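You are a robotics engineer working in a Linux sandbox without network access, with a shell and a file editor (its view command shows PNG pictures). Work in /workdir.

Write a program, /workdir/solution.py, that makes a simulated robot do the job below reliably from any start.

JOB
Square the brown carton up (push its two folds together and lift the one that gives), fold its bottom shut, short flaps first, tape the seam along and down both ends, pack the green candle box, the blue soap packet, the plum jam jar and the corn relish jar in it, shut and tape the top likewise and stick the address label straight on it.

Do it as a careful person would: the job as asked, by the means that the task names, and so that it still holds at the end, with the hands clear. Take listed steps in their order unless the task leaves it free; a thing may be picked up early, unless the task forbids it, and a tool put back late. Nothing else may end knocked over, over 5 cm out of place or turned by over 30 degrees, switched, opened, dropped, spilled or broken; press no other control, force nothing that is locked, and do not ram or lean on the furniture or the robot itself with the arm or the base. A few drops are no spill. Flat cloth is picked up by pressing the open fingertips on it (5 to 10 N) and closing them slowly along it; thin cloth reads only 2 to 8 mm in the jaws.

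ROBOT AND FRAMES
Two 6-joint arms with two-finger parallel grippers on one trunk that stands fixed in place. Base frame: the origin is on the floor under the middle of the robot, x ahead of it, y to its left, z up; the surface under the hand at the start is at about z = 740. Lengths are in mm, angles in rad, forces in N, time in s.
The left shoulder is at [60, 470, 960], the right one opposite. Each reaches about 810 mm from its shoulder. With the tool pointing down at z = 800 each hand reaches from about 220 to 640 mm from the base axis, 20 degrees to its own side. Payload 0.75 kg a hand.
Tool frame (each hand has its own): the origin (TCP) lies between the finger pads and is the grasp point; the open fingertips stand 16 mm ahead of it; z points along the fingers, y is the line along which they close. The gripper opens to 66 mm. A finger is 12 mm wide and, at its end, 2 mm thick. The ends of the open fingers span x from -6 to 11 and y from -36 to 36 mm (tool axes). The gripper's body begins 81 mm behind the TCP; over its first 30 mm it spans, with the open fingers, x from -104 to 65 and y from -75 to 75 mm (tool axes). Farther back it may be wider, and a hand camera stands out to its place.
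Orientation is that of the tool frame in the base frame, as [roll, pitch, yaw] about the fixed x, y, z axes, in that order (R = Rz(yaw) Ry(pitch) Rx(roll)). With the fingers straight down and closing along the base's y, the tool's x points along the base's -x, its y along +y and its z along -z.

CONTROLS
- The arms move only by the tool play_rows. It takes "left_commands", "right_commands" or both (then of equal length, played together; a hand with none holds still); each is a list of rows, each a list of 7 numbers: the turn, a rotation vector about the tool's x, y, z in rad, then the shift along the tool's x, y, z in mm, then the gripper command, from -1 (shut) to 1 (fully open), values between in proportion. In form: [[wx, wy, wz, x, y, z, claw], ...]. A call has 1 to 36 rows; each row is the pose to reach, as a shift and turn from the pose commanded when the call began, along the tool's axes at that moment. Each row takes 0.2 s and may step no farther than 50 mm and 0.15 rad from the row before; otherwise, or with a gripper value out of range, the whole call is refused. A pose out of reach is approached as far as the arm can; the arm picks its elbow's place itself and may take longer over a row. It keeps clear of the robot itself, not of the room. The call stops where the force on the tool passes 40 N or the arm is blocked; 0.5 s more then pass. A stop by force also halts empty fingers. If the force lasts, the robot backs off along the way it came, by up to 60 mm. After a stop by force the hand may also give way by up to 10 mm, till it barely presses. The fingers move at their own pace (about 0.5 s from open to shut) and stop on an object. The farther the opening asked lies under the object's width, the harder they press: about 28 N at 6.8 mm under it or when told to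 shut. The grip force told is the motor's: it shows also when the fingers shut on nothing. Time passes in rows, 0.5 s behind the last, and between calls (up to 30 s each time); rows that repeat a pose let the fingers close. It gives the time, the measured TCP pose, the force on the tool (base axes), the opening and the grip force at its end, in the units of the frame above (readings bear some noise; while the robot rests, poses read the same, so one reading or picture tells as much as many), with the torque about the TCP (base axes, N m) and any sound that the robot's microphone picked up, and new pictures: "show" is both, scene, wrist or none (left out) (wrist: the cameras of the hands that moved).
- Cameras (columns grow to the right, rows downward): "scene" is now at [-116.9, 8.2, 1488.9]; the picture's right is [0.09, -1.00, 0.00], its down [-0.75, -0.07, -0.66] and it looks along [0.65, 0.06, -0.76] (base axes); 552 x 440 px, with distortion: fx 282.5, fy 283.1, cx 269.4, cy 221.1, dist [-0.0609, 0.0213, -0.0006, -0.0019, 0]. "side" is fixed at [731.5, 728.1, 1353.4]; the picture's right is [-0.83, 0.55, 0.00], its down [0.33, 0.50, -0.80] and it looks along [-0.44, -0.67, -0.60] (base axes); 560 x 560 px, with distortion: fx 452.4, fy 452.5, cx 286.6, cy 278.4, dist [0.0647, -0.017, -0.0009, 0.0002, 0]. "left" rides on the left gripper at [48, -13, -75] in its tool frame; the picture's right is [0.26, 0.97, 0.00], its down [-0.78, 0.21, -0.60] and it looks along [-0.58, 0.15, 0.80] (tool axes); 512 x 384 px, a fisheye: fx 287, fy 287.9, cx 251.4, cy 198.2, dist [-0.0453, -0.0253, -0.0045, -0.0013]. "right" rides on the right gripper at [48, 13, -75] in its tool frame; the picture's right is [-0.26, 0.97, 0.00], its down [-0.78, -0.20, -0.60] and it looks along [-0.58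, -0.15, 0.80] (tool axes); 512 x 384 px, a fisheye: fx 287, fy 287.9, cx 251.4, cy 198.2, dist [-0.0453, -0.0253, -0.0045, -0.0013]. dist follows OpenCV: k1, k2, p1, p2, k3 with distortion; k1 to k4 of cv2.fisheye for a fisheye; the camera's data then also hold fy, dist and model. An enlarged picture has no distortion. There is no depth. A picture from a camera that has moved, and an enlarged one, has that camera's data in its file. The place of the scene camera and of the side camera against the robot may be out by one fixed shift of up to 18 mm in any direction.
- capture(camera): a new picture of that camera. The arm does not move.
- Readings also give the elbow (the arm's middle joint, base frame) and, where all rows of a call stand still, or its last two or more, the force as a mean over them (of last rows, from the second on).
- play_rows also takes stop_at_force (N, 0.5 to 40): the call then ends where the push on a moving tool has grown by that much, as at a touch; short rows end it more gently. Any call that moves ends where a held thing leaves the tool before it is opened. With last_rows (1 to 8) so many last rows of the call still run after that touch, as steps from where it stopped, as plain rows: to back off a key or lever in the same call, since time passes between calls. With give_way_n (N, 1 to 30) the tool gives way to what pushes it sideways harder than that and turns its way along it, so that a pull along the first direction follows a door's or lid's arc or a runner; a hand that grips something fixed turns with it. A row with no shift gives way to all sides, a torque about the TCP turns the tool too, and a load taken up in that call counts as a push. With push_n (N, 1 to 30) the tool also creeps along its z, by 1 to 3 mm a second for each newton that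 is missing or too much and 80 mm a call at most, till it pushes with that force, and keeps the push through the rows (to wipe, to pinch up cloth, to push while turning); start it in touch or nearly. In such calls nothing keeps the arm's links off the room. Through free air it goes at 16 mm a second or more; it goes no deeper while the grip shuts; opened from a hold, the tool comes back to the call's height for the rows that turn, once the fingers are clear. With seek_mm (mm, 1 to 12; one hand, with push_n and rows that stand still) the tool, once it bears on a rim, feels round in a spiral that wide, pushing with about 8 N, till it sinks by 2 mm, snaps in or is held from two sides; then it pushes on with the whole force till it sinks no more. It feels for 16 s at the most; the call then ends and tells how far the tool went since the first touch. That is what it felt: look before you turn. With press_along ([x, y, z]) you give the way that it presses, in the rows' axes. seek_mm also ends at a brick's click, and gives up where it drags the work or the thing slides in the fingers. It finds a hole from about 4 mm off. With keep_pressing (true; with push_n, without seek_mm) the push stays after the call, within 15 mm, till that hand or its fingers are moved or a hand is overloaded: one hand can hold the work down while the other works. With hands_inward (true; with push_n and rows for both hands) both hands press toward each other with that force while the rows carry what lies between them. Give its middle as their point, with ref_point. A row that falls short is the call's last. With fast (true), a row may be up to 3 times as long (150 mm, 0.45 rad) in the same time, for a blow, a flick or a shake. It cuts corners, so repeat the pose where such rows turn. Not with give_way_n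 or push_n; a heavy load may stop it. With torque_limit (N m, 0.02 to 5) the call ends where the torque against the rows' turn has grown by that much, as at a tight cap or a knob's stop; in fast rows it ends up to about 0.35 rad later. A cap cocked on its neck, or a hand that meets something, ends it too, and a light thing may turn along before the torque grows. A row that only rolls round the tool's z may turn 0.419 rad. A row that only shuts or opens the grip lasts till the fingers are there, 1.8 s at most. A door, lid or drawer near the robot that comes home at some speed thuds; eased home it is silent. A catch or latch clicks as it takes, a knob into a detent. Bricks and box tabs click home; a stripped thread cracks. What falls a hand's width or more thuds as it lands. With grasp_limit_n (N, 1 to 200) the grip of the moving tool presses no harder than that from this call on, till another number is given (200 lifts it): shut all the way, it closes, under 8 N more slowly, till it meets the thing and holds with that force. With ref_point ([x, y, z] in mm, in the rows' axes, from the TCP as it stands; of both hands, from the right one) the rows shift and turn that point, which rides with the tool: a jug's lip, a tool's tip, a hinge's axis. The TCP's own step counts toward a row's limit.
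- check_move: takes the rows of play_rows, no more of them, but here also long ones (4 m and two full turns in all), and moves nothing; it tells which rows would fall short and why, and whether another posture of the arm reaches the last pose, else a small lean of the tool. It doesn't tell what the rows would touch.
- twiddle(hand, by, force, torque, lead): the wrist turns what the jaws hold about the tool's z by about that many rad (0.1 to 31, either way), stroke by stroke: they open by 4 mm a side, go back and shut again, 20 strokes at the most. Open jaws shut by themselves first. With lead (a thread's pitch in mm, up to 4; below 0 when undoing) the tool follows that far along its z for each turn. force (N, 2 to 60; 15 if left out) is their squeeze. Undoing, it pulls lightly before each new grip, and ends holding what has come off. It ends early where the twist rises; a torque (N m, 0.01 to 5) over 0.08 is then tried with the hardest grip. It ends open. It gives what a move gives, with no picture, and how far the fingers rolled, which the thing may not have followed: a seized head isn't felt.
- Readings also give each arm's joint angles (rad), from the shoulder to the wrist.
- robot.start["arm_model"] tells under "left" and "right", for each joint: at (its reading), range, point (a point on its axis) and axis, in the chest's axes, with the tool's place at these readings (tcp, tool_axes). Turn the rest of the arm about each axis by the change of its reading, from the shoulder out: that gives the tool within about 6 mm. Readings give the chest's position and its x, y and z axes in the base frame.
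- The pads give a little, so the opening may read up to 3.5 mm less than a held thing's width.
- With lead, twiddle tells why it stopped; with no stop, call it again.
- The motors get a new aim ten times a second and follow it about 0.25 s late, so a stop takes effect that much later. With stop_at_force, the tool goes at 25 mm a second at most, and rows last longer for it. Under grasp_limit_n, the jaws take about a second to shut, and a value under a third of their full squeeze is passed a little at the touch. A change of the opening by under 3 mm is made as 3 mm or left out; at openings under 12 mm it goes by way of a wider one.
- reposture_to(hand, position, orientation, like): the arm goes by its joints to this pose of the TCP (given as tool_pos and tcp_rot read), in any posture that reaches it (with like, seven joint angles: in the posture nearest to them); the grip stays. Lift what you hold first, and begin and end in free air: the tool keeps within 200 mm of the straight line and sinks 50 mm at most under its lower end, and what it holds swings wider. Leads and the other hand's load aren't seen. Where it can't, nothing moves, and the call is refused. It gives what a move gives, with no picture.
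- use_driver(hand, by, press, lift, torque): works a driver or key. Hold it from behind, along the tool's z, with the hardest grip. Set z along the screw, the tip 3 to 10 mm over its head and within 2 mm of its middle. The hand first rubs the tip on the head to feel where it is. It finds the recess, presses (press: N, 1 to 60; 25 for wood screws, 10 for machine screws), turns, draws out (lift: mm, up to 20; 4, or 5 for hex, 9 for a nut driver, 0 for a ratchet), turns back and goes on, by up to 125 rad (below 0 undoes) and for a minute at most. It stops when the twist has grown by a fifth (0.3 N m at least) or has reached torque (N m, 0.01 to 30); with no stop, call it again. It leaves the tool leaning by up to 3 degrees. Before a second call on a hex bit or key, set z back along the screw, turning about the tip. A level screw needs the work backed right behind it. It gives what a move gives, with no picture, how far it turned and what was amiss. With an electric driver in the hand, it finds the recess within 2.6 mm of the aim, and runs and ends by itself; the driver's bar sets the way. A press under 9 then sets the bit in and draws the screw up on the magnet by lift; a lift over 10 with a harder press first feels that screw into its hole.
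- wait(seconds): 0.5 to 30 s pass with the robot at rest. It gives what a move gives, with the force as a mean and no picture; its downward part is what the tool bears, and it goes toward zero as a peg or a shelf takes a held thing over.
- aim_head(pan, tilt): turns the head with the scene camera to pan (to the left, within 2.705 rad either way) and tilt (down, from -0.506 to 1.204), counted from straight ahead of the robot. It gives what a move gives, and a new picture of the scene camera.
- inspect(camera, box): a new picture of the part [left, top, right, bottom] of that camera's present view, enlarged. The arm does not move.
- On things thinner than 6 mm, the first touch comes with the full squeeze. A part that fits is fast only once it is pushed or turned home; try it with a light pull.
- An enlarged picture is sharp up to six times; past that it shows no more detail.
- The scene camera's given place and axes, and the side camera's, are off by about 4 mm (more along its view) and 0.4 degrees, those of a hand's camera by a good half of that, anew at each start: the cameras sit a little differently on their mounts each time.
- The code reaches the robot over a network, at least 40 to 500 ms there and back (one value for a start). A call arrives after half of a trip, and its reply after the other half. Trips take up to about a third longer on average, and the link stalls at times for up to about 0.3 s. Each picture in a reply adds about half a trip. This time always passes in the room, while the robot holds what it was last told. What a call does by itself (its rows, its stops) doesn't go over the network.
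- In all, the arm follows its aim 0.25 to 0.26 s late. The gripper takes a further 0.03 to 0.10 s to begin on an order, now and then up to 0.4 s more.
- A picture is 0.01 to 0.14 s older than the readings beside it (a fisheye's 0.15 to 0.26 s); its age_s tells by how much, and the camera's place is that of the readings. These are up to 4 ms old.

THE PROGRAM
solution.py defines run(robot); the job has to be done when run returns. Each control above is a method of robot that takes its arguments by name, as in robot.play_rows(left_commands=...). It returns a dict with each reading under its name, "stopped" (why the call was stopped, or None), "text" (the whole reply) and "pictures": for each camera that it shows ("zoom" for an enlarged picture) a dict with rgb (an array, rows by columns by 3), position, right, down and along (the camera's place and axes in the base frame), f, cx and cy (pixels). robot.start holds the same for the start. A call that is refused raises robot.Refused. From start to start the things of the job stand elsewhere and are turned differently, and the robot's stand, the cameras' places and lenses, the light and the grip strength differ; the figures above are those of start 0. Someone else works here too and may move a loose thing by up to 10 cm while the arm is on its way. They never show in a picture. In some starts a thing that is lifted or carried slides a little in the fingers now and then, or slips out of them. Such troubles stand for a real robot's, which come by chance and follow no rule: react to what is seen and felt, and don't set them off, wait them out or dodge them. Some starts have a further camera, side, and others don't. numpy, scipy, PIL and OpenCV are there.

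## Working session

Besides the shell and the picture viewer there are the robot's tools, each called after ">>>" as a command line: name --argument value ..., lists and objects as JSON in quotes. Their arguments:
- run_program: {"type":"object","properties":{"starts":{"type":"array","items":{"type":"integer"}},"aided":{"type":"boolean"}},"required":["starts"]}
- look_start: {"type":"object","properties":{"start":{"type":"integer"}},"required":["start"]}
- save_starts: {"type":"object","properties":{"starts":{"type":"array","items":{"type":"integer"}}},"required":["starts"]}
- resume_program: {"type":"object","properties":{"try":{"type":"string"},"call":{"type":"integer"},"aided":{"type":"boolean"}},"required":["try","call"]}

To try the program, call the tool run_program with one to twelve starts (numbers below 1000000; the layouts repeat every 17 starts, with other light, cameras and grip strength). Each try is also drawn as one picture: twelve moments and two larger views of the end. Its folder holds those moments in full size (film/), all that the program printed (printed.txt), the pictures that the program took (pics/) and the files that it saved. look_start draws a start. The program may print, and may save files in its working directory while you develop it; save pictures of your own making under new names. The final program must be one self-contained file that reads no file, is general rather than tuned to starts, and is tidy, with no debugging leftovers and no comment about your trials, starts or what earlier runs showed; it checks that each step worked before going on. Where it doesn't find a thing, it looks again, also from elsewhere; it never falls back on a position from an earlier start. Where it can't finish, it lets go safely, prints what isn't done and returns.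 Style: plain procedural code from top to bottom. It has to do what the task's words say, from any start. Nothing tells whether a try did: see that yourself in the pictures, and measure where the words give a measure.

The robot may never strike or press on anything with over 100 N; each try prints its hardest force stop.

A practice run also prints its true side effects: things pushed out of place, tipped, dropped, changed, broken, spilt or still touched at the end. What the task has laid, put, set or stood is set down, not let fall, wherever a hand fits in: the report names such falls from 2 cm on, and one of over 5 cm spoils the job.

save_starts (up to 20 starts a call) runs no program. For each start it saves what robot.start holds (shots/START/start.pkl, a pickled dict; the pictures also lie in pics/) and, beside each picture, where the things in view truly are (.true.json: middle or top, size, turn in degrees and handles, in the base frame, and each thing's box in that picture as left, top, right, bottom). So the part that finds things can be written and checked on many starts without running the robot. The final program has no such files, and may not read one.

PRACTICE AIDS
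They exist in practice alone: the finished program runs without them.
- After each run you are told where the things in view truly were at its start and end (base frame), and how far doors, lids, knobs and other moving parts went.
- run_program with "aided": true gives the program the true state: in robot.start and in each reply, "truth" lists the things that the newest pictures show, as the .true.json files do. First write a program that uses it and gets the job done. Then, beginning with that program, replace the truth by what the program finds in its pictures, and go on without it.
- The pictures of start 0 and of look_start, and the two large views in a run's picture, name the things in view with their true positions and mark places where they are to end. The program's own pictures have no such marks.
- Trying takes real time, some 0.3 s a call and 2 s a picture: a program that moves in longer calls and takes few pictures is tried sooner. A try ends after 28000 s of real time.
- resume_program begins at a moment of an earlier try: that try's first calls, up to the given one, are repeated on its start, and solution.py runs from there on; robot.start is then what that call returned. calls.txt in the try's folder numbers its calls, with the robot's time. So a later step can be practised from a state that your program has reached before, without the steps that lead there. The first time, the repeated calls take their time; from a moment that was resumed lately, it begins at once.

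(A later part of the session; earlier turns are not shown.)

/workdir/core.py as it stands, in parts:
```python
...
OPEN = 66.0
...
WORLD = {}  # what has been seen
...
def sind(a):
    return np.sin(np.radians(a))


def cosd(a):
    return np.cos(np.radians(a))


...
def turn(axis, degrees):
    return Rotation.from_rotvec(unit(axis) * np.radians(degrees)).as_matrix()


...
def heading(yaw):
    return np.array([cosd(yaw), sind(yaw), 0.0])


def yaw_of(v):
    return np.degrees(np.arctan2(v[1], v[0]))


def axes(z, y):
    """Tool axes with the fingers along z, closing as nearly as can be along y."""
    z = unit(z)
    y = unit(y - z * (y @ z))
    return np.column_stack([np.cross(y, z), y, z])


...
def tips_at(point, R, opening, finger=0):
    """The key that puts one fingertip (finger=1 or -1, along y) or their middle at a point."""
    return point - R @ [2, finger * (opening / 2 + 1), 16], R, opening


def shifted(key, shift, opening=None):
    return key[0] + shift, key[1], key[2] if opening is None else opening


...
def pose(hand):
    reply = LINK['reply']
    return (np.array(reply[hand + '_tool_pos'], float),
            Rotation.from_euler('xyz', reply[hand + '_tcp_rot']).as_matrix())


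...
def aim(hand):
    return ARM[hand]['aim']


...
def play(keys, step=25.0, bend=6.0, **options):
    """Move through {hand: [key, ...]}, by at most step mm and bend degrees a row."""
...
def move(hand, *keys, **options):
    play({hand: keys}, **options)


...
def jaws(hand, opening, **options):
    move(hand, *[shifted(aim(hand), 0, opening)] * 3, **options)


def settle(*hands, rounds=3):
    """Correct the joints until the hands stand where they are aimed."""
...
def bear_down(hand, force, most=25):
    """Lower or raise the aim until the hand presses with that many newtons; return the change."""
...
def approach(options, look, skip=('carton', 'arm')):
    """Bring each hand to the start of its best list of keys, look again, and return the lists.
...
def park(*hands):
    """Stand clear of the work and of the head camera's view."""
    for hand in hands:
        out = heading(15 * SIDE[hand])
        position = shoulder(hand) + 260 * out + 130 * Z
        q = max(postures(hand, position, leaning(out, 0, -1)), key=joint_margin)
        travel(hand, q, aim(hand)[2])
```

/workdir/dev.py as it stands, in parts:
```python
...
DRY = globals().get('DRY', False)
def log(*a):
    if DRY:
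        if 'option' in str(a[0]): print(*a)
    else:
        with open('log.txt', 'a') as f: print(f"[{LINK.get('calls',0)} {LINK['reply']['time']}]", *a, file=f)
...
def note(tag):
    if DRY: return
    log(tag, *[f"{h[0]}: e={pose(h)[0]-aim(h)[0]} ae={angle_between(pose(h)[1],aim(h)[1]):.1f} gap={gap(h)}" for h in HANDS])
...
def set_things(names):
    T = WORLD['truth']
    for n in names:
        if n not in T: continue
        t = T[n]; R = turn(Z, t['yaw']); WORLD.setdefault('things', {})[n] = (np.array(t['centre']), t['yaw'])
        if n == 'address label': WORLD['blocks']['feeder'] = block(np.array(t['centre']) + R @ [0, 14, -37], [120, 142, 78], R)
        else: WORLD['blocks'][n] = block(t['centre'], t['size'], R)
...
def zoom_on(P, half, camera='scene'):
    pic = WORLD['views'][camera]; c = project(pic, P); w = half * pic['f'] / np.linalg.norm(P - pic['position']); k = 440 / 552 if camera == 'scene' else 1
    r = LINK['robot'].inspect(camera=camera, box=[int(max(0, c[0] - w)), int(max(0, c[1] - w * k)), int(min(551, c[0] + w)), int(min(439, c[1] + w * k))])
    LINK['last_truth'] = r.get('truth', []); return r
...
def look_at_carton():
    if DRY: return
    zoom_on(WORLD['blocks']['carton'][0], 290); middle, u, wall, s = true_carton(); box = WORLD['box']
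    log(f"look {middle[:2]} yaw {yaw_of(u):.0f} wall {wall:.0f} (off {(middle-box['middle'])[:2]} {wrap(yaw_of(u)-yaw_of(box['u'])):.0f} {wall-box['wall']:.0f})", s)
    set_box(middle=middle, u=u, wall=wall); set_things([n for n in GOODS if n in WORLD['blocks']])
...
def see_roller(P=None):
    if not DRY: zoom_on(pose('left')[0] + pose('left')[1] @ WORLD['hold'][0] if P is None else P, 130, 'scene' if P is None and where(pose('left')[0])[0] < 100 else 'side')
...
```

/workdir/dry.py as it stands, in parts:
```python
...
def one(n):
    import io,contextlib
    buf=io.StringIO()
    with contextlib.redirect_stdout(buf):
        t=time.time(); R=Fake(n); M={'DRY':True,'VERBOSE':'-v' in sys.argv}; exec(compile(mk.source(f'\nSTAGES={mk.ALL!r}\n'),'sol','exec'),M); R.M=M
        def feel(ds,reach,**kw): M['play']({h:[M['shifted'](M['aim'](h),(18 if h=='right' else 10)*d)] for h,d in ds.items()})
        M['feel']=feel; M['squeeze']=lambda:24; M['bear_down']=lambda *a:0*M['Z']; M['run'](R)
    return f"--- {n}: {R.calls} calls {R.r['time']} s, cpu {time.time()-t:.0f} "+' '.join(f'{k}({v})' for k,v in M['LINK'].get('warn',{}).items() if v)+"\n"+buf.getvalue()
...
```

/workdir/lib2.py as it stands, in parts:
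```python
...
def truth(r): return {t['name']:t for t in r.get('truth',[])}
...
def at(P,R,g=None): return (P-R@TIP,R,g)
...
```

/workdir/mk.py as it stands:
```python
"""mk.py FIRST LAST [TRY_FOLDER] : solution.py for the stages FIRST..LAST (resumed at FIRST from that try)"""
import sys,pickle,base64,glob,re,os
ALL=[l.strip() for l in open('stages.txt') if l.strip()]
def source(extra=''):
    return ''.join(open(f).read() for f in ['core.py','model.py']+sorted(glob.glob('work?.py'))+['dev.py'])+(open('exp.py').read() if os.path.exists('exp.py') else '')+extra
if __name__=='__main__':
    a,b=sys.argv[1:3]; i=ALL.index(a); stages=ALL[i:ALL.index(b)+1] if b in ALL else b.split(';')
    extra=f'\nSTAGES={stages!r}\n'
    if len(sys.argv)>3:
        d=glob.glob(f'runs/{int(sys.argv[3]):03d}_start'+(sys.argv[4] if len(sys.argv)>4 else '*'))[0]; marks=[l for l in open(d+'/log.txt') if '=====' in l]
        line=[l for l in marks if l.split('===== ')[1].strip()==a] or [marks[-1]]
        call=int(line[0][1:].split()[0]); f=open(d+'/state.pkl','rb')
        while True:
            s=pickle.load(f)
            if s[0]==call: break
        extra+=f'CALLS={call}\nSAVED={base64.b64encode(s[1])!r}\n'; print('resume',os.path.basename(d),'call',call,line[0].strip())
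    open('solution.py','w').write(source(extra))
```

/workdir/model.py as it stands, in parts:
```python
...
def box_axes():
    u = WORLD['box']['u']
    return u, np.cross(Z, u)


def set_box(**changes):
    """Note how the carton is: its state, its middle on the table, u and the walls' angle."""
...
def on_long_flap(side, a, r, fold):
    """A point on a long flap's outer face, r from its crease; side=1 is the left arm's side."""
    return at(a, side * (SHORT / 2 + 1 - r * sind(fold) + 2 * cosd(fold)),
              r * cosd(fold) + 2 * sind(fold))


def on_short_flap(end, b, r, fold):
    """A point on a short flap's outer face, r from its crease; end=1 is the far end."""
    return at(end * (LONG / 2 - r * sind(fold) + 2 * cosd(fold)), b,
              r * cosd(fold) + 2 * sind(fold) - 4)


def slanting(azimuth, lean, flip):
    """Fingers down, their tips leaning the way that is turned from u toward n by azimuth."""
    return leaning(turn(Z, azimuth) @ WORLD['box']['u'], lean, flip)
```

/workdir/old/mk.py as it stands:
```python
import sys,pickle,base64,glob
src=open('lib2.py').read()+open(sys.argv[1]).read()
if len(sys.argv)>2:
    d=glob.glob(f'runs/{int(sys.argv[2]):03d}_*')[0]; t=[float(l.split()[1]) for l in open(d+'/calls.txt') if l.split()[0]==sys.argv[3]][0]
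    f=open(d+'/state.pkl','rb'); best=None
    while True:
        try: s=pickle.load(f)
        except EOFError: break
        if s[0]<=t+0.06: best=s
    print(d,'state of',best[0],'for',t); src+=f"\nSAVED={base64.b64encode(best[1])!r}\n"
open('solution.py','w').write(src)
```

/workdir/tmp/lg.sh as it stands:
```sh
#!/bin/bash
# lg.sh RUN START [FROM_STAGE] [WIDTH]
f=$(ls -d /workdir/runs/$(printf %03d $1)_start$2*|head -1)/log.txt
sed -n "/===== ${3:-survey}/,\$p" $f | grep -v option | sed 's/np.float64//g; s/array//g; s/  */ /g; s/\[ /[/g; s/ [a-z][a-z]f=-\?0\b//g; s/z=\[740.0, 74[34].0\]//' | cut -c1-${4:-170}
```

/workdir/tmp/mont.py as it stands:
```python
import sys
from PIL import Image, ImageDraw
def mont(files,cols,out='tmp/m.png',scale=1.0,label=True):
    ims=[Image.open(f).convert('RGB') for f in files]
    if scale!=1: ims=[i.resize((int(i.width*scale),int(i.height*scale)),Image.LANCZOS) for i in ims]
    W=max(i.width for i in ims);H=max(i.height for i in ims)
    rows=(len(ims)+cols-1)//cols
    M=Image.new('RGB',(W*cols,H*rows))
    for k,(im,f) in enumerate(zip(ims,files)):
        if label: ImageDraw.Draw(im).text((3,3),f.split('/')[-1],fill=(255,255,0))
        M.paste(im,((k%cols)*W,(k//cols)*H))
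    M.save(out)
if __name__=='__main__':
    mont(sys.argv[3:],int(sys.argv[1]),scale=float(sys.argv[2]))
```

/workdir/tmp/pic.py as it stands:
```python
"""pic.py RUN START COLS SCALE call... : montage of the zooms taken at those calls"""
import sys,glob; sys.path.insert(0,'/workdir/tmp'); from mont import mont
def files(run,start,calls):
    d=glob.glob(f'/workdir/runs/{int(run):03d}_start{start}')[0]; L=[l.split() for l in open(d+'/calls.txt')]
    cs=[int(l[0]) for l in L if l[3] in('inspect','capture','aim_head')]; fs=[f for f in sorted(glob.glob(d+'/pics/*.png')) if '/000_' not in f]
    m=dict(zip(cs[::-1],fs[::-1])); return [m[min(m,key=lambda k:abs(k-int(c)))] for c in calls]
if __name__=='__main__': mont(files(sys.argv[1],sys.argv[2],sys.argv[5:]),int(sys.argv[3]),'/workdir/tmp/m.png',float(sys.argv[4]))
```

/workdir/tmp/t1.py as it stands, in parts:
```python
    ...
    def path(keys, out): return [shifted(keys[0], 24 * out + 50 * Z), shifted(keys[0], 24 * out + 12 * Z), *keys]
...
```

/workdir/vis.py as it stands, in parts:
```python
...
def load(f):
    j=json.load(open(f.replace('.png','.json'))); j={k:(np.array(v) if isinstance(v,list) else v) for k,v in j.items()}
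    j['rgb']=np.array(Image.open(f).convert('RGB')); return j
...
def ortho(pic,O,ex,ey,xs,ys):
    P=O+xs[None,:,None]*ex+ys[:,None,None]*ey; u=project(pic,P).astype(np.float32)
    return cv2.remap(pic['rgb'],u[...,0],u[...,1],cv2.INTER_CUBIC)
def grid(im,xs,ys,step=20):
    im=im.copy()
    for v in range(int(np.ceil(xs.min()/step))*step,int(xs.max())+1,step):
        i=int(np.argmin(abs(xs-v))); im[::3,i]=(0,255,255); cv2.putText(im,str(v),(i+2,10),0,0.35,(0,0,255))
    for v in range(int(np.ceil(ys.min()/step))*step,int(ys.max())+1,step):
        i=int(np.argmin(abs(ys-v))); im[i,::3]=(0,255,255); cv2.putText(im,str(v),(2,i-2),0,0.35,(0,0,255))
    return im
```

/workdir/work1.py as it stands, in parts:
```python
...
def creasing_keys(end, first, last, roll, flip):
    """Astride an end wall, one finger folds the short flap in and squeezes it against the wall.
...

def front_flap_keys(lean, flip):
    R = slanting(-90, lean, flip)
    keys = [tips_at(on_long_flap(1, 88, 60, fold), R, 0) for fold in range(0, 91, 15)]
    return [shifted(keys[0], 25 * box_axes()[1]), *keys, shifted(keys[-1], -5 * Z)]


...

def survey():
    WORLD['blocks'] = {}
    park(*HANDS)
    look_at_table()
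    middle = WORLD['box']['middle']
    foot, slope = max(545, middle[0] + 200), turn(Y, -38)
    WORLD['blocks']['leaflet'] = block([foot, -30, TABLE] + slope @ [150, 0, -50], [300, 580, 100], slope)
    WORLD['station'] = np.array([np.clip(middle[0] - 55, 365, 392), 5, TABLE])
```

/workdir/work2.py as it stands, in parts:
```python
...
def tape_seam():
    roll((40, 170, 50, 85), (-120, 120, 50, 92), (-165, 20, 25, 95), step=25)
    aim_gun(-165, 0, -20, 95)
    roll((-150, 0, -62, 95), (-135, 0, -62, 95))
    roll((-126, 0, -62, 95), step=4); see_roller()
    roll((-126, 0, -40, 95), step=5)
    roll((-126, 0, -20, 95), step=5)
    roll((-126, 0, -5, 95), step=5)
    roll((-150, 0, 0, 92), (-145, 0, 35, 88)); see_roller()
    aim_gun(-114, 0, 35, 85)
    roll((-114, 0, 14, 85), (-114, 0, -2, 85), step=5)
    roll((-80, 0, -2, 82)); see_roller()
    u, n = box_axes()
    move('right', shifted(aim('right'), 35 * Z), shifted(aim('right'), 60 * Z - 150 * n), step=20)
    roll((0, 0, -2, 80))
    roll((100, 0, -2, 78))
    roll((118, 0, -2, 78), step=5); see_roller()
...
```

View /workdir/tmp/m.png

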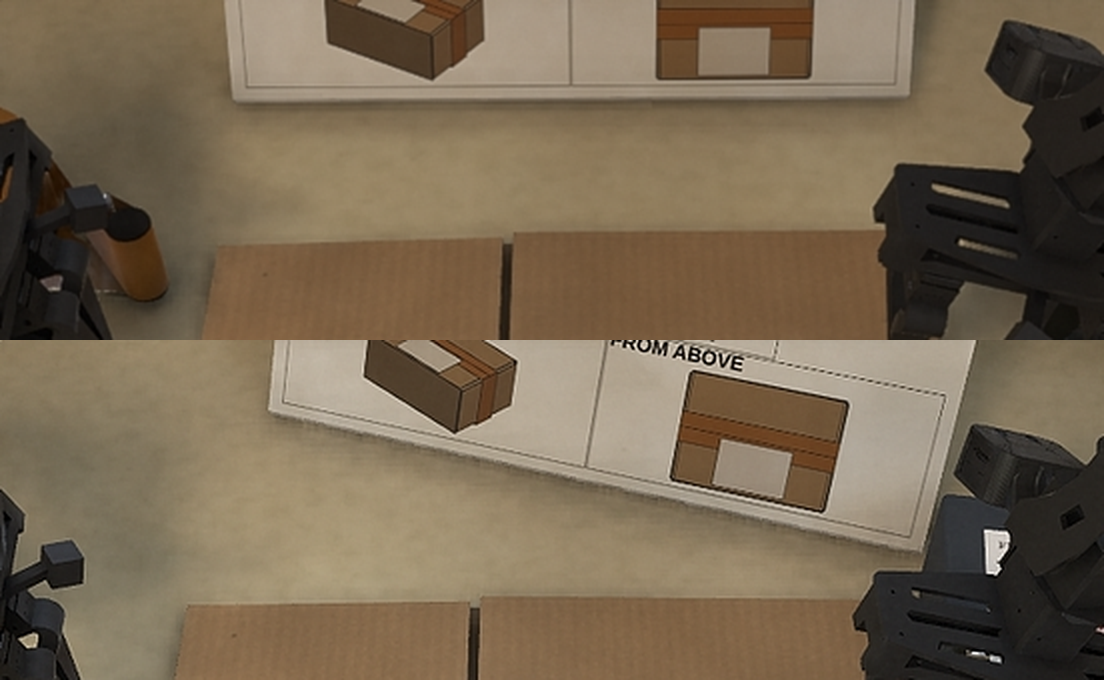

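```bash
cd /workdir && python3 - <<'E'
s=open('work1.py').read()
a=s.index("def front_flap_keys"); b=s.index("def survey")
s=s[:a]+'''def long_flap_keys(side, a, first, R):
    keys = [tips_at(on_long_flap(side, a, 60, fold), R, 0) for fold in range(first, 91, 15)]
    return [shifted(keys[0], 25 * side * box_axes()[1]), *keys, shifted(keys[-1], -5 * Z)]


def front_flap_options(first):
    return [long_flap_keys(1, 88, first, slanting(-90, lean, flip)) for lean in (40, 45) for flip in (1, -1)]


def back_flap_options(first):
    """The shut fingers fold the back flap; in five more keys one of them reaches over the seam."""
    def keys(R, flip):
        point, raised = on_long_flap(-1, 80, 60, 90) - 6 * Z, turn(turn(Z, 40) @ box_axes()[0], 12) @ R
        return [*long_flap_keys(-1, 80, first, R), *[tips_at(point, raised, w, flip) for w in (0, 22, 44, OPEN)],
                tips_at(point - 4 * Z, R, OPEN, flip)]

    return [keys(slanting(40, lean, flip), flip) for lean in (45, 50) for flip in (1, -1)]


def hold_seam(keys):
    """The right hand takes over both long flaps, which frees the left one."""
    note('folded'); look_at_carton()
    move('right', *keys, step=7, bend=4)
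    bear_down('right', 7)
    note('holding')
    n = box_axes()[1]
    move('left', shifted(aim('left'), 20 * n + 40 * Z), shifted(aim('left'), 100 * n + 100 * Z))
    set_box(flaps_up=0, spread=0)
    look_at_carton()


def fold_long_flaps():
    keys = approach({'left': lambda: front_flap_options(0), 'right': lambda: back_flap_options(0)}, look_at_carton)
    play({'left': keys['left'][1:], 'right': keys['right'][1:-5]}, step=7)
    hold_seam(keys['right'][-5:])


'''+s[b:]
open('work1.py','w').write(s)
open('work4.py','w').write('''

# ------------------------------------------------------ the top and the label

def far_flap_keys(azimuth, lean, flip):
    """The shut left fingers fold the far flap and hold it on their own side of the seam."""
    R = slanting(azimuth, lean, flip)
    keys = [tips_at(on_short_flap(1, b, r, fold), R, 0)
            for fold, b, r in ((0, 0, 66), (25, 0, 62), (45, 5, 58), (70, 18, 56), (90, 28, 55), (102, 28, 55))]
    return [shifted(keys[0], 25 * box_axes()[0] + 8 * Z), *keys, shifted(keys[-1], 110 * Z + 10 * box_axes()[1])]


def shut_top():
    """The goods lie under the far flap, so that one is held until the back flap covers it."""
    keys = approach({'left': lambda: [far_flap_keys(azimuth, lean, flip) for azimuth in (215, 235)
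                                      for lean in (35, 28) for flip in (1, -1)],
                     'right': lambda: [creasing_keys(-1, 0, 170, roll, flip)
                                       for roll in (0, 10, -10, -20) for flip in (1, -1)]}, look_at_carton)
    half = len(keys['right']) // 2 + 1
    play({h: k[1:7] for h, k in keys.items()}, step=6)
    note('short flaps'); look_at_carton()
    move('right', *keys['right'][7:half], step=6)
    move('right', *keys['right'][half:], step=10)
    back = approach({'right': lambda: back_flap_options(-45)}, look_at_carton, ('carton',))['right']
    move('right', *back[1:-5], step=7)
    note('back flap'); look_at_carton()
    move('left', keys['left'][-1], step=15)
    front = approach({'left': lambda: front_flap_options(-45)}, look_at_carton)['left']
    move('left', *front[1:], step=7)
    hold_seam(back[-5:])


def label_key(centre, yaw, slant, flip, opening):
    """The key that has the label by the right corner of its free end."""
    right, ahead = heading(yaw), heading(yaw + 90)
    R = axes((ahead * sind(slant) - right * cosd(slant)) * cosd(10) - Z * sind(10), flip * Z)
    return tips_at(centre - 45 * ahead + 14 * right, R, opening)


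def take_label():
    def keys(slant, flip):
        centre, yaw = WORLD['things']['address label']
        pinch, ahead = label_key(centre, yaw, slant, flip, 26), heading(yaw + 90)
        there = label_key(at(0, -43, 0), yaw_of(WORLD['box']['u']) - 90, slant, flip, 0)
        return [shifted(pinch, -45 * pinch[1][:, 2] - 15 * ahead), pinch, shifted(pinch, 10 * Z - 10 * ahead, 0),
                shifted(pinch, 40 * Z - 20 * ahead, 0), shifted(pinch, 130 * Z - 20 * ahead, 0),
                shifted(there, 110 * Z), there]

    park('left')
    keys = approach({'right': lambda: [keys(slant, flip) for slant in (25, 10, 40) for flip in (1, -1)]},
                    look_at_label, ('carton', 'arm', 'feeder'))['right']
    move('right', keys[1], step=10)
    settle('right'); see_label('at')
    jaws('right', 0); see_label('shut')
    for k in keys[2:6]:
        move('right', k, step=8); see_label('on')
    WORLD['label keys'] = keys
''')
open('stages.txt','a').write('shut_top\ntake_gun()\ntape_seam()\nput_gun_back()\ntake_label\n')
open('dev.py','a').write('''def look_at_label():
    if DRY: return
    zoom_on(WORLD['things']['address label'][0], 150); set_things(['address label'])
def see_label(tag):
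    if DRY: return
    note(tag); r = zoom_on(pose('right')[0], 130, 'side'); zoom_on(pose('right')[0], 130); t = WORLD['truth']['address label']; log('   label', t['centre'], t['yaw'], t['tilt'], t['foot_top_z'])
''')
E
cat stages.txt | tr '\n' ' '; export OMP_NUM_THREADS=1; time python3 dry.py -v 5 8 | sed -n '/shut_top/,$p' | grep -E "shut_top|\(\)|label|TROUBLE|DRY|---"
```

```text
survey free_carton square_up stand_up fold_bottom_short_flaps fold_long_flaps take_gun tape_seam put_gun_back turn_over spread_flaps pack_all shut_top take_gun() tape_seam() put_gun_back() take_label    shut_top left option 5/8 margin 0.44 q4 0.85 elbow 0.79 {}
   shut_top right option 1/8 margin 0.24 q4 0.61 elbow 1.48 {}
   shut_top right option 0/4 margin 0.51 q4 0.22 elbow 1.30 {}
   shut_top left option 1/4 margin 0.70 q4 0.35 elbow 1.57 {}
   take_gun() left option 3/8 margin 0.09 q4 0.76 elbow 1.06 {'leaflet': -7}
   tape_seam() option: check [-135.    0.  -62.] margin 0.53 q4 1.16 elbow 1.79 {'stand': -29}
   tape_seam() option: check [-126.    0.  -62.] margin 0.53 q4 1.27 elbow 1.82 {'stand': -29}
   tape_seam() option: check [-126.    0.  -40.] margin 0.53 q4 1.22 elbow 1.83 {'stand': -27}
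   tape_seam() right option 2/4 margin 0.78 q4 0.62 elbow 1.80 {}
   put_gun_back() left option 7/8 margin 0.09 q4 0.62 elbow 1.54 {}
   take_label right option 0/6 margin 0.36 q4 1.06 elbow 1.90 {}
--- 8: 258 calls 690.7 s, cpu 11 
   shut_top left option 1/8 margin 0.30 q4 1.06 elbow 0.53 {}
   shut_top right option 0/8 margin 0.73 q4 0.50 elbow 1.52 {}
   shut_top right option 2/4 margin 0.40 q4 0.37 elbow 1.13 {}
   shut_top left option 1/4 margin 0.71 q4 0.26 elbow 1.58 {}
   take_gun() left option 4/8 margin 0.15 q4 0.83 elbow 0.52 {}
   tape_seam() option: check [-135.   -0.  -62.] margin 0.53 q4 1.10 elbow 1.59 {'stand': -16}
   tape_seam() option: check [-80.  -0.  -2.] margin 0.73 q4 1.06 elbow 1.71 {'arm': -7}
   tape_seam() right option 2/4 margin 0.83 q4 0.42 elbow 1.89 {}
   put_gun_back() left option 4/8 margin 0.15 q4 0.83 elbow 0.52 {}
   take_label right option 4/6 margin 0.25 q4 1.00 elbow 1.34 {}
real	0m11.550s
user	0m19.558s
sys	0m0.777s
```

```bash
cd /workdir && python3 - <<'E'
s=open('work2.py').read()
s=s.replace("""    roll((-150, 0, -62, 95), (-135, 0, -62, 95))
    roll((-126, 0, -62, 95), step=4); see_roller()
    roll((-126, 0, -40, 95), step=5)
    roll((-126, 0, -20, 95), step=5)
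    roll((-126, 0, -5, 95), step=5)
""","""    roll((-150, 0, -54, 95), (-135, 0, -54, 95))
    roll((-124, 0, -54, 95), step=4)
    roll((-116, 0, -54, 95), step=4); see_roller(); look_at_carton()
    roll((-116, 0, -40, 95), step=5)
    roll((-116, 0, -20, 95), step=5)
    roll((-116, 0, -5, 95), step=5); look_at_carton()
""")
open('work2.py','w').write(s)
E
python3 mk.py shut_top take_label 74 5
```

```text
resume 074_start5 call 367 [367 648.5] ===== end
```

>>> resume_program --try "074_start5" --call 367 --aided true

```text
start 5: the program ran to its end; ended at 831 s after 96 calls; force stops 0; side effects: farm carton left is still touched; farm tape gun is still touched; picture: runs/075_start5/film.png
truly, at the start (base frame, mm): brown carton middle [315.0, 105.0, 742.0], turned -90.0 degrees; green candle box middle [301.0, 426.0, 760.0], turned 119.0 degrees; brown carton inside top [270.0, 105.0, 828.0], turned -90.0 degrees; blue soap packet middle [302.0, 311.0, 755.0], turned -111.0 degrees; plum jam jar middle [205.0, 405.0, 773.0], turned -90.0 degrees; corn relish jar middle [205.0, 305.0, 773.0], turned -90.0 degrees; address label middle [395.0, -300.0, 815.0], turned -90.0 degrees; label feeder middle [421.0, -300.0, 777.0], turned -90.0 degrees; red tape gun middle [450.0, 406.0, 769.0], turned -82.0 degrees
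truly, at the end (base frame, mm): brown carton middle [334.0, 87.0, 792.0], turned 21.0 degrees; green candle box middle [423.0, -41.0, 767.0], turned 21.0 degrees; brown carton inside top [364.0, 6.0, 748.0], turned 21.0 degrees; blue soap packet middle [415.0, -33.0, 802.0], turned 23.0 degrees; plum jam jar middle [424.0, 41.0, 781.0], turned 112.0 degrees; corn relish jar middle [360.0, 16.0, 777.0], turned -70.0 degrees; address label middle [395.0, -300.0, 815.0], turned -90.0 degrees; brown carton left wall middle [254.0, -36.0, 792.0], turned to 87.7 degrees (shut 90.0, open 0.0); brown carton left top flap middle [293.0, -20.0, 839.0], turned to 89.9 degrees (shut 90.0, open 0.0); red tape gun middle [597.0, 113.0, 875.0], turned -158.0 degrees; brown carton left bottom flap middle [293.0, -20.0, 745.0], turned to 89.7 degrees (shut 90.0, open 0.0); leaflet middle [725.0, 34.0, 873.0], turned -104.0 degrees; brown carton front top flap middle [349.0, 46.0, 843.0], turned to 90.2 degrees (shut 90.0, open 0.0); brown carton back top flap middle [386.0, -33.0, 843.0], turned to 90.2 degrees (shut 90.0, open 0.0); brown carton back wall middle [401.0, -73.0, 792.0], turned to 92.3 degrees (shut 90.0, open 0.0); brown carton front bottom flap middle [349.0, 46.0, 742.0], turned to 90.0 degrees (shut 90.0, open 0.0)
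truly, parts that move: brown carton right wall turns from 90 (shut) to 0 (open) degrees: 87.7 at the start, 87.7 to 87.8 on the way, 87.7 at the end; brown carton right bottom flap turns from 90 (shut) to 0 (open) degrees: 91.2 at the start, 89.7 to 91.2 on the way, 89.7 at the end; brown carton right top flap turns from 90 (shut) to 0 (open) degrees: 0 at the start, 0 to 99.6 on the way, 90 at the end; brown carton back bottom flap turns from 90 (shut) to 0 (open) degrees: 89.8 at the start, 89.8 to 90 on the way, 90 at the end; brown carton front bottom flap turns from 90 (shut) to 0 (open) degrees: 90.3 at the start, 90 to 90.3 on the way, 90 at the end; brown carton back wall turns from 90 (shut) to 0 (open) degrees: 92.3 at the start, 92.2 to 92.3 on the way, 92.3 at the end; brown carton back top flap turns from 90 (shut) to 0 (open) degrees: 0 at the start, -79.3 to 90.3 on the way, 90.2 at the end; brown carton left bottom flap turns from 90 (shut) to 0 (open) degrees: 92.8 at the start, 89.7 to 92.8 on the way, 89.7 at the end
TROUBLE in tape_seam() stopped in row 4 (left hand): the arm was blocked; the commanded pose is now the measured one ['tape_seam:1030', 'roll:988', 'move:273', 'play:266']
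```

```bash
cd /workdir; tmp/lg.sh 75 5 shut_top 170 | sed 's/tilt=90 z=\[742.0, 843.0\]//; s/ [bf]bf=90//g; s/ [lr]w=88//g; s/ bw=92//'
```

```text
[367 649.3] ===== shut_top
[370 660.8] look [364. 4.5] yaw 22 wall 88 (off [0. 0.] 0 0)  btf=-39 ftf=-41 lbf=90 rbf=90
[375 671.0] short flaps l: e=[3.3 -2.1 7. ] ae=1.3 gap=0.0 r: e=[7.2 2.5 6.7] ae=1.3 gap=66.0
[376 671.0] look [364. 4.5] yaw 22 wall 88 (off [0. 0.] 0 0)  ftf=-45 lbf=90 ltf=101 rbf=90 rtf=97
[381 689.1] look [364.8 4.5] yaw 22 wall 88 (off [0.9 -0.1] 0 0)  btf=-39 ftf=-47 ltf=88 rbf=90 rtf=99
[386 700.4] back flap l: e=[3.2 -1. 3.8] ae=1.2 gap=0.0 r: e=[6.2 -2. 8.1] ae=1.5 gap=0.0
[387 700.4] look [364.8 4.5] yaw 22 wall 88 (off [0. 0.] 0 0)  btf=90 ftf=-47 ltf=90 rbf=90 rtf=100
[390 707.1] look [365. 4.5] yaw 22 wall 88 (off [0.1 0.1] 0 -0)  btf=90 ftf=-41 ltf=90 rbf=90 rtf=90
[393 716.5] folded l: e=[1.6 -0.7 8.6] ae=0.9 gap=0.0 r: e=[2. 1.1 7.1] ae=1.2 gap=0.0
[394 716.5] look [365. 4.5] yaw 22 wall 88 (off [0. 0.] 0 0)  btf=90 ftf=88 ltf=90 rbf=90 rtf=90
[395 720.0] holding l: e=[1.5 -0.4 7.6] ae=0.9 gap=0.0 r: e=[4.7 2.5 14.8] ae=1.7 gap=65.6
[397 722.0] look [365. 4.5] yaw 22 wall 88 (off [0. 0.] 0 0)  btf=90 ftf=86 ltf=90 rbf=90 rtf=90
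[397 722.0] ===== take_gun()
[399 729.9] gun ([453.0, 408.0, 769.0], -77.0, 0)
[407 747.5] gun up l: e=[1.5 0.1 -13.7] ae=2.2 gap=21.6 r: e=[4.4 3.2 14.7] ae=2.0 gap=65.6
[407 747.5] ===== tape_seam()
[408 752.7] roller [-160.7 29.1 8.6] lag [0, -1, 18] 21.6 
[413 757.2] held [0.1 -0.6 0.9] roller [-163.8 3.9 -14. ] was [-164.8 -1. -19. ]
[416 759.4] held [0.2 -1.3 1.2] roller [-165.8 0.4 -20.4] was [-164.8 -0.8 -19.6]
[417 761.9] roller [-136.2 -3.4 -46.5] lag [0, 0, -8] 21.6 
[418 763.3] roller [-133.5 -4.1 -48.7] lag [5, 0, -7] 21.6 
[419 763.3] !! ['heard: rip, snap, rip']
[419 764.5] roller [-130.3 -4.1 -50.3] lag [7, 0, -6] 21.8 heard: rip, snap, rip
[421 764.5] look [365. 4.5] yaw 22 wall 88 (off [0. 0.] 0 0)  btf=90 ftf=86 ltf=90 rbf=90 rtf=90
[422 766.5] roller [-129.2 0. -46.1] lag [6, 1, 4] 21.8 
[423 766.5] !! ['heard: snap, rip']
[423 768.0] roller [-129.5 0.8 -25.9] lag [6, 0, 4] 21.8 heard: snap, rip
[424 768.0] !! ['heard: rip']
[424 769.4] roller [-129.2 1.9 -11. ] lag [5, 0, 4] 21.8 heard: rip
[425 769.4] look [365. 4.5] yaw 22 wall 88 (off [0. 0.] 0 0)  btf=90 ftf=86 ltf=90 rbf=90 rtf=90
[426 772.5] roller [-145.3 1.6 30.5] lag [2, 0, 5] 21.6 
[430 775.2] held [-0.1 0.8 1.1] roller [-114.9 -5.8 35.3] was [-113.9 -0.4 34.9]
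[432 776.6] held [-0.1 0.7 1.5] roller [-115.6 -0. 33.9] was [-114.3 -0.6 34.9]
[433 776.6] !! ['heard: rip']
[433 779.5] roller [-114.3 -6.4 14. ] lag [0, -2, -16] 21.6 heard: rip
[434 779.5] !! ['heard: rip']
[434 781.4] roller [-81.7 -5.2 13.7] lag [1, -1, -16] 21.6 heard: rip
[437 784.5] !! ['heard: rip, rip']
[437 787.6] roller [-1.6 -6.3 13.9] lag [2, 0, -16] 21.6 heard: rip, rip
[438 787.6] !! ['heard: rip, rip, rip']
[438 791.1] roller [98.8 -5.2 14.1] lag [2, 0, -16] 21.6 heard: rip, rip, rip
[439 792.7] roller [117.3 -5. 14. ] lag [2, 0, -16] 21.6 
[441 792.7] look [365. 4.5] yaw 22 wall 88 (off [0. 0.] 0 0)  btf=90 ftf=90 ltf=90 rtf=90
[444 807.7] look [365. 4.5] yaw 22 wall 88 (off [0. 0.] 0 0)  btf=90 ftf=90 lbf=90 ltf=90 rtf=90
[450 817.6] roller [161.7 -1.2 33.9] lag [2, 1, -11] 21.6 
[455 822.8] held [0.1 -0.8 -5.9] roller [167.9 6.3 -24.5] was [160. 0.5 -9.7]
[460 827.2] held [-0.1 0.3 -6.3] roller [158.6 -3.7 -12.1] was [158.8 -0.3 -10. ]
[461 827.2] !! ['heard: rip']
[461 828.9] roller [138.6 5.7 -34.6] lag [-3, -5, 31] 23.0 heard: rip
[462 828.9] !! ['heard: snap, rip', 'stopped in row 4 (left hand): the arm was blocked; the commanded pose is now the measured one']
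[462 830.7] TROUBLE stopped in row 4 (left hand): the arm was blocked; the commanded pose is now the measured one
[463 830.7] END  btf=90 ftf=90 lbf=90 ltf=90
```

```bash
cd /workdir; python3 tmp/pic.py 75 5 3 0.9 399 420 425 440 459 463
```

```text
(no output)
```

View /workdir/tmp/m.png

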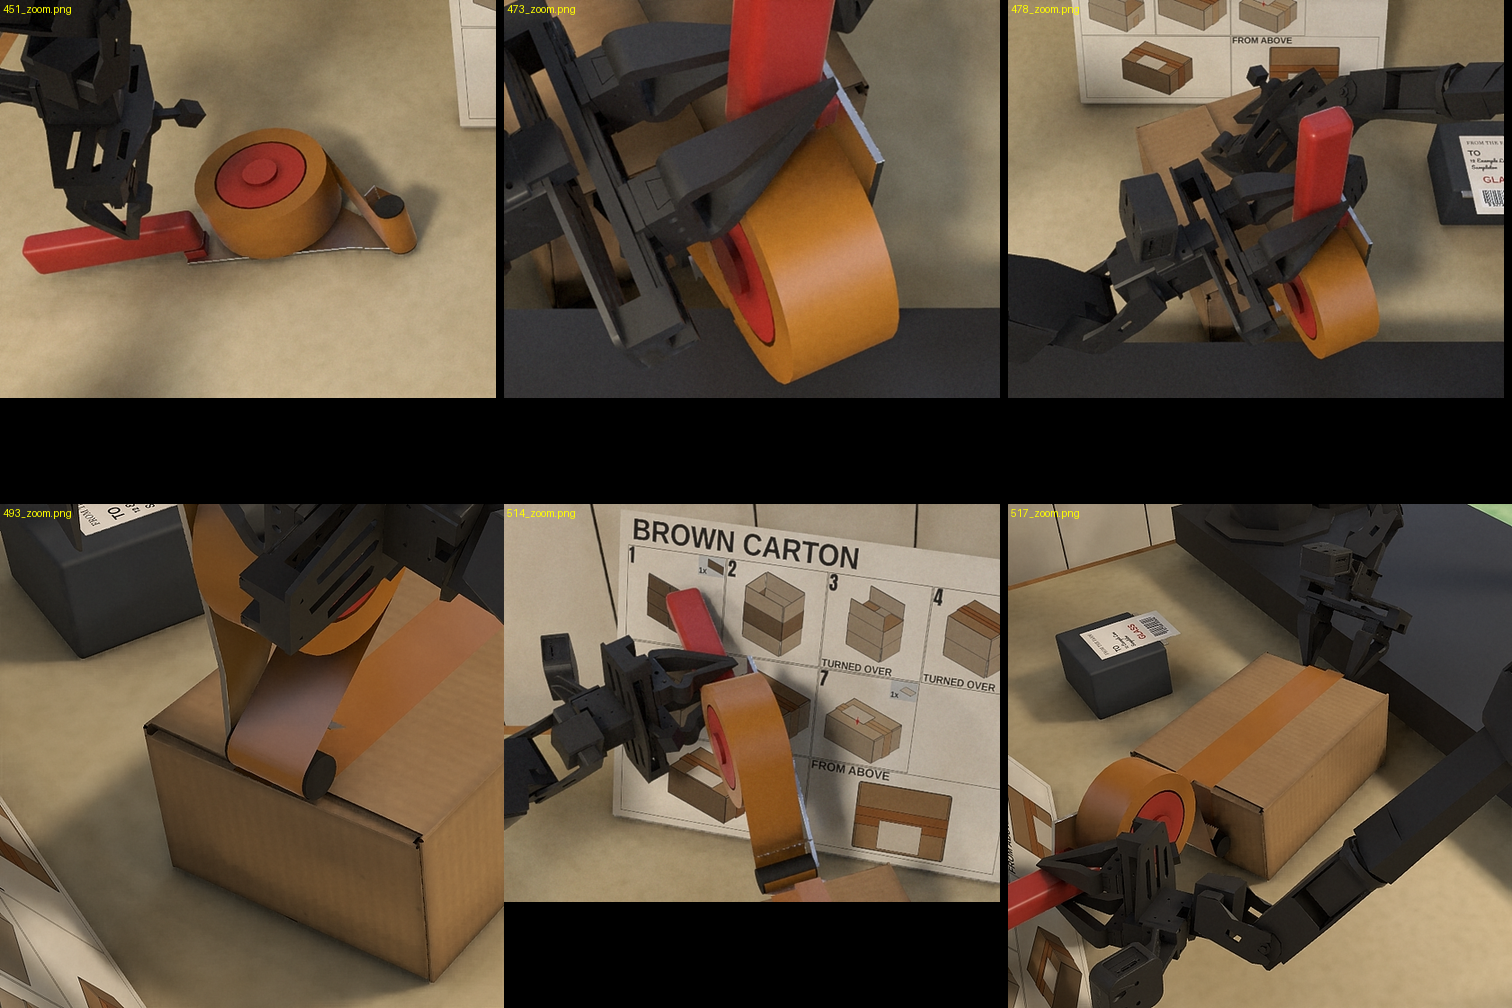

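```bash
cd /workdir && python3 - <<'E'
import pickle,glob,json
for d in glob.glob('runs/07*'):
    try: f=open(d+'/truth.pkl','rb')
    except: continue
    seen=set()
    while True:
        try: c,st,T,*_=pickle.load(f)
        except EOFError: break
        for t in T:
            if not t['name'].startswith(('brown','green','blue','plum','corn','red','addr','label')) and t['name'] not in seen: seen.add(t['name']); print(d,c,t)
for n in range(17):
    for f in glob.glob(f'shots/{n}/pics/*.true.json'):
        for t in json.load(open(f))['things']:
            if 'leaf' in t['name']: print(n,t['centre'],t['yaw'],t['size'])
import sys; sys.path.insert(0,'tmp'); sys.path.insert(0,'.')
import vis,numpy as np,cv2
from PIL import Image
out=[]
for n in range(17):
    p=vis.load(f'shots/{n}/pics/000_scene.png'); xs=np.arange(500,-500,-3.3); ys=np.arange(900,200,-3.3)
    im=vis.ortho(p,np.array([0,0,740.]),np.array([0,1.,0]),np.array([1.,0,0]),xs,ys); im=vis.grid(im,xs,ys,200); cv2.putText(im,str(n),(250,200),0,0.6,(255,0,0),2); out.append(im)
out.append(out[0]*0)
Image.fromarray(np.vstack([np.hstack(out[i:i+6]) for i in (0,6,12)])).save('tmp/m.png')
E
```

```text
runs/070_start5 218 {'name': 'leaflet', 'centre': [669.0, 20.0, 873.0], 'size': [420.0, 193.0, 265.0], 'yaw': -90.0, 'tilt': 0, 'foot_top_z': [740.0, 1005.0]}
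runs/075_start5 370 {'name': 'leaflet', 'centre': [669.0, 20.0, 873.0], 'size': [420.0, 193.0, 265.0], 'yaw': -90.0, 'tilt': 0, 'foot_top_z': [740.0, 1005.0]}
```

View /workdir/tmp/m.png

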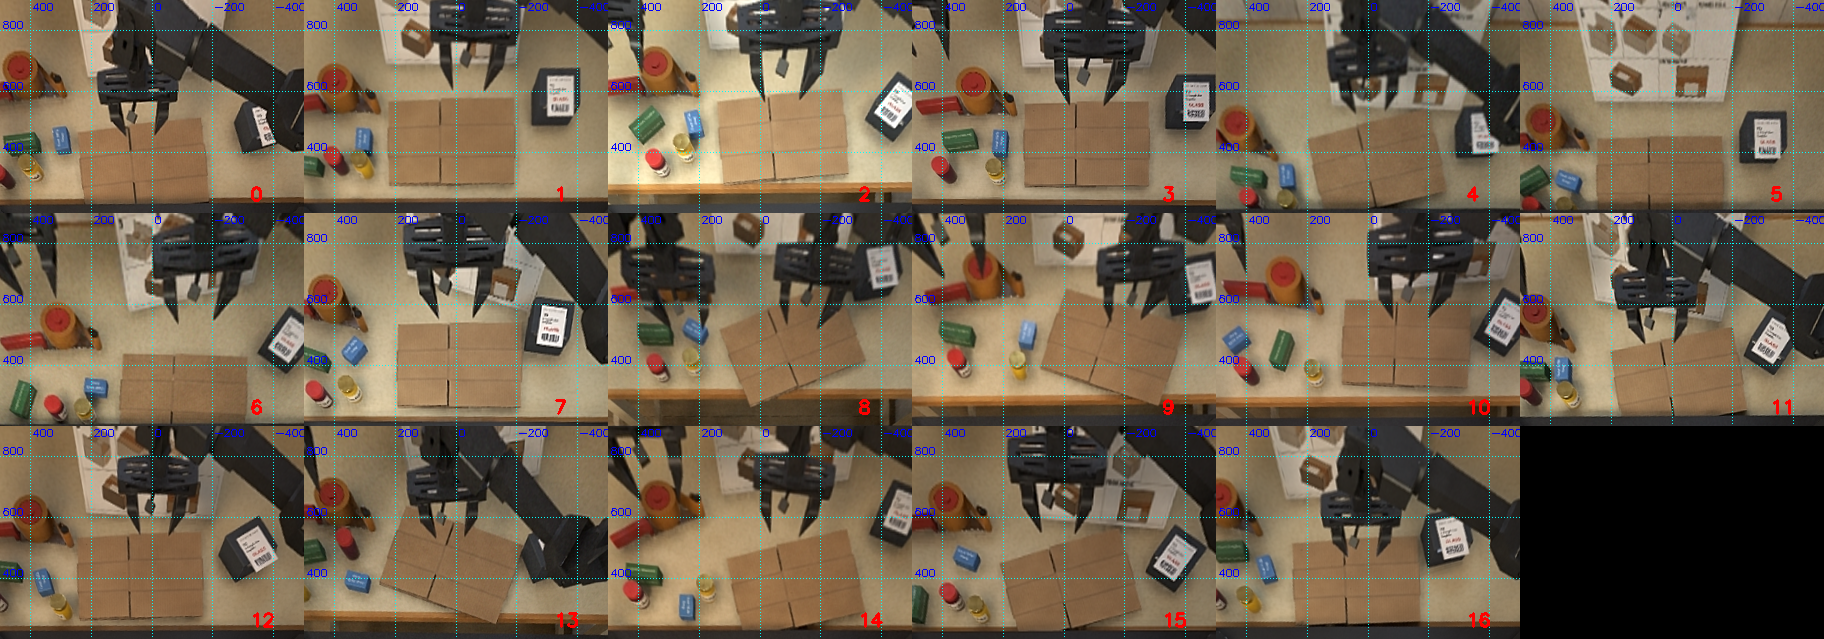

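```bash
cd /workdir; python3 mk.py shut_top 'take_label;' 74 5; sed -i "s/^STAGES=.*/STAGES=['take_label']/" solution.py
```

```text
resume 074_start5 call 367 [367 648.5] ===== end
```

>>> resume_program --try "074_start5" --call 367 --aided true

```text
start 5: the program ran to its end; ended at 688 s after 26 calls; force stops 0; side effects: farm label is still touched; picture: runs/076_start5/film.png
truly, at the start (base frame, mm): brown carton middle [315.0, 105.0, 742.0], turned -90.0 degrees; green candle box middle [301.0, 426.0, 760.0], turned 119.0 degrees; brown carton inside top [270.0, 105.0, 828.0], turned -90.0 degrees; blue soap packet middle [302.0, 311.0, 755.0], turned -111.0 degrees; plum jam jar middle [205.0, 405.0, 773.0], turned -90.0 degrees; corn relish jar middle [205.0, 305.0, 773.0], turned -90.0 degrees; address label middle [395.0, -300.0, 815.0], turned -90.0 degrees; label feeder middle [421.0, -300.0, 777.0], turned -90.0 degrees; red tape gun middle [450.0, 406.0, 769.0], turned -82.0 degrees
truly, at the end (base frame, mm): brown carton middle [329.0, 82.0, 792.0], turned 22.0 degrees; green candle box middle [422.0, -43.0, 767.0], turned 22.0 degrees; brown carton inside top [362.0, 2.0, 748.0], turned 22.0 degrees; blue soap packet middle [415.0, -35.0, 802.0], turned 24.0 degrees; plum jam jar middle [421.0, 39.0, 781.0], turned 113.0 degrees; corn relish jar middle [358.0, 12.0, 777.0], turned -69.0 degrees; address label middle [382.0, -46.0, 922.0], turned -66.0 degrees; brown carton back top flap middle [410.0, -102.0, 877.0], turned to -39.1 degrees (shut 90.0, open 0.0); brown carton left top flap middle [252.0, -43.0, 882.0], turned to -0.0 degrees (shut 90.0, open 0.0); brown carton back wall middle [400.0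, -76.0, 792.0], turned to 92.3 degrees (shut 90.0, open 0.0); brown carton left wall middle [252.0, -43.0, 792.0], turned to 87.7 degrees (shut 90.0, open 0.0); brown carton right top flap middle [478.0, 48.0, 882.0], turned to 0.0 degrees (shut 90.0, open 0.0); brown carton front top flap middle [319.0, 108.0, 876.0], turned to -40.7 degrees (shut 90.0, open 0.0); brown carton back bottom flap middle [384.0, -36.0, 742.0], turned to 90.0 degrees (shut 90.0, open 0.0); brown carton left bottom flap middle [291.0, -25.0, 745.0], turned to 89.7 degrees (shut 90.0, open 0.0); brown carton right wall middle [478.0, 48.0, 792.0], turned to 87.7 degrees (shut 90.0, open 0.0)
truly, parts that move: brown carton front top flap turns from 90 (shut) to 0 (open) degrees: -40.7 at the start, -40.7 to -40.7 on the way, -40.7 at the end; brown carton right top flap turns from 90 (shut) to 0 (open) degrees: 0 at the start, 0 to 0 on the way, 0 at the end; brown carton left top flap turns from 90 (shut) to 0 (open) degrees: -0 at the start, -0 to -0 on the way, -0 at the end; brown carton back top flap turns from 90 (shut) to 0 (open) degrees: -39.1 at the start, -39.1 to -39.1 on the way, -39.1 at the end; brown carton back wall turns from 90 (shut) to 0 (open) degrees: 92.3 at the start, 92.3 to 92.3 on the way, 92.3 at the end; brown carton right wall turns from 90 (shut) to 0 (open) degrees: 87.7 at the start, 87.7 to 87.7 on the way, 87.7 at the end; brown carton left wall turns from 90 (shut) to 0 (open) degrees: 87.7 at the start, 87.7 to 87.7 on the way, 87.7 at the end; brown carton front bottom flap turns from 90 (shut) to 0 (open) degrees: 90 at the start, 90 to 90 on the way, 90 at the end
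done 686.6
```

```bash
cd /workdir; tmp/lg.sh 76 5 take_label 170 | sed 's/l: e=.* r: /r: /'; ls runs/076_start5/pics/*.png | tail -13 | head -12 | xargs python3 tmp/mont.py 4 0.7
```

```text
[367 649.3] ===== take_label
[375 668.5] at r: e=[-0.4 0. -0.8] ae=0.3 gap=26.0
[377 668.5] label [395.0, -300.0, 815.0] -90.0 0 [814.0, 816.0]
[378 670.7] shut r: e=[0.4 0.8 6.8] ae=2.1 gap=0.0
[380 670.7] label [395.0, -300.0, 818.0] -90.0 0 [815.0, 822.0]
[381 672.6] on r: e=[-0.1 0.1 1.9] ae=0.6 gap=0.0
[383 672.6] label [384.0, -301.0, 821.0] -90.0 4 [815.0, 828.0]
[384 674.8] on r: e=[-1.5 -0.7 -0.9] ae=0.2 gap=0.0
[386 674.8] label [371.0, -303.0, 835.0] -88.0 21 [815.0, 855.0]
[387 678.7] on r: e=[-0.4 -2. -1.5] ae=0.6 gap=0.0
[389 678.7] label [372.0, -308.0, 918.0] -88.0 30 [889.0, 947.0]
[390 686.6] on r: e=[1.7 -4. -6.3] ae=1.5 gap=0.0
[392 686.6] label [382.0, -45.0, 924.0] -66.0 27 [897.0, 951.0]
[392 686.6] ===== end
[393 686.6] END tilt=90 z=[742.0, 843.0] bbf=90 btf=-39 bw=92 ftf=-41 lbf=90 lw=88 rw=88
```

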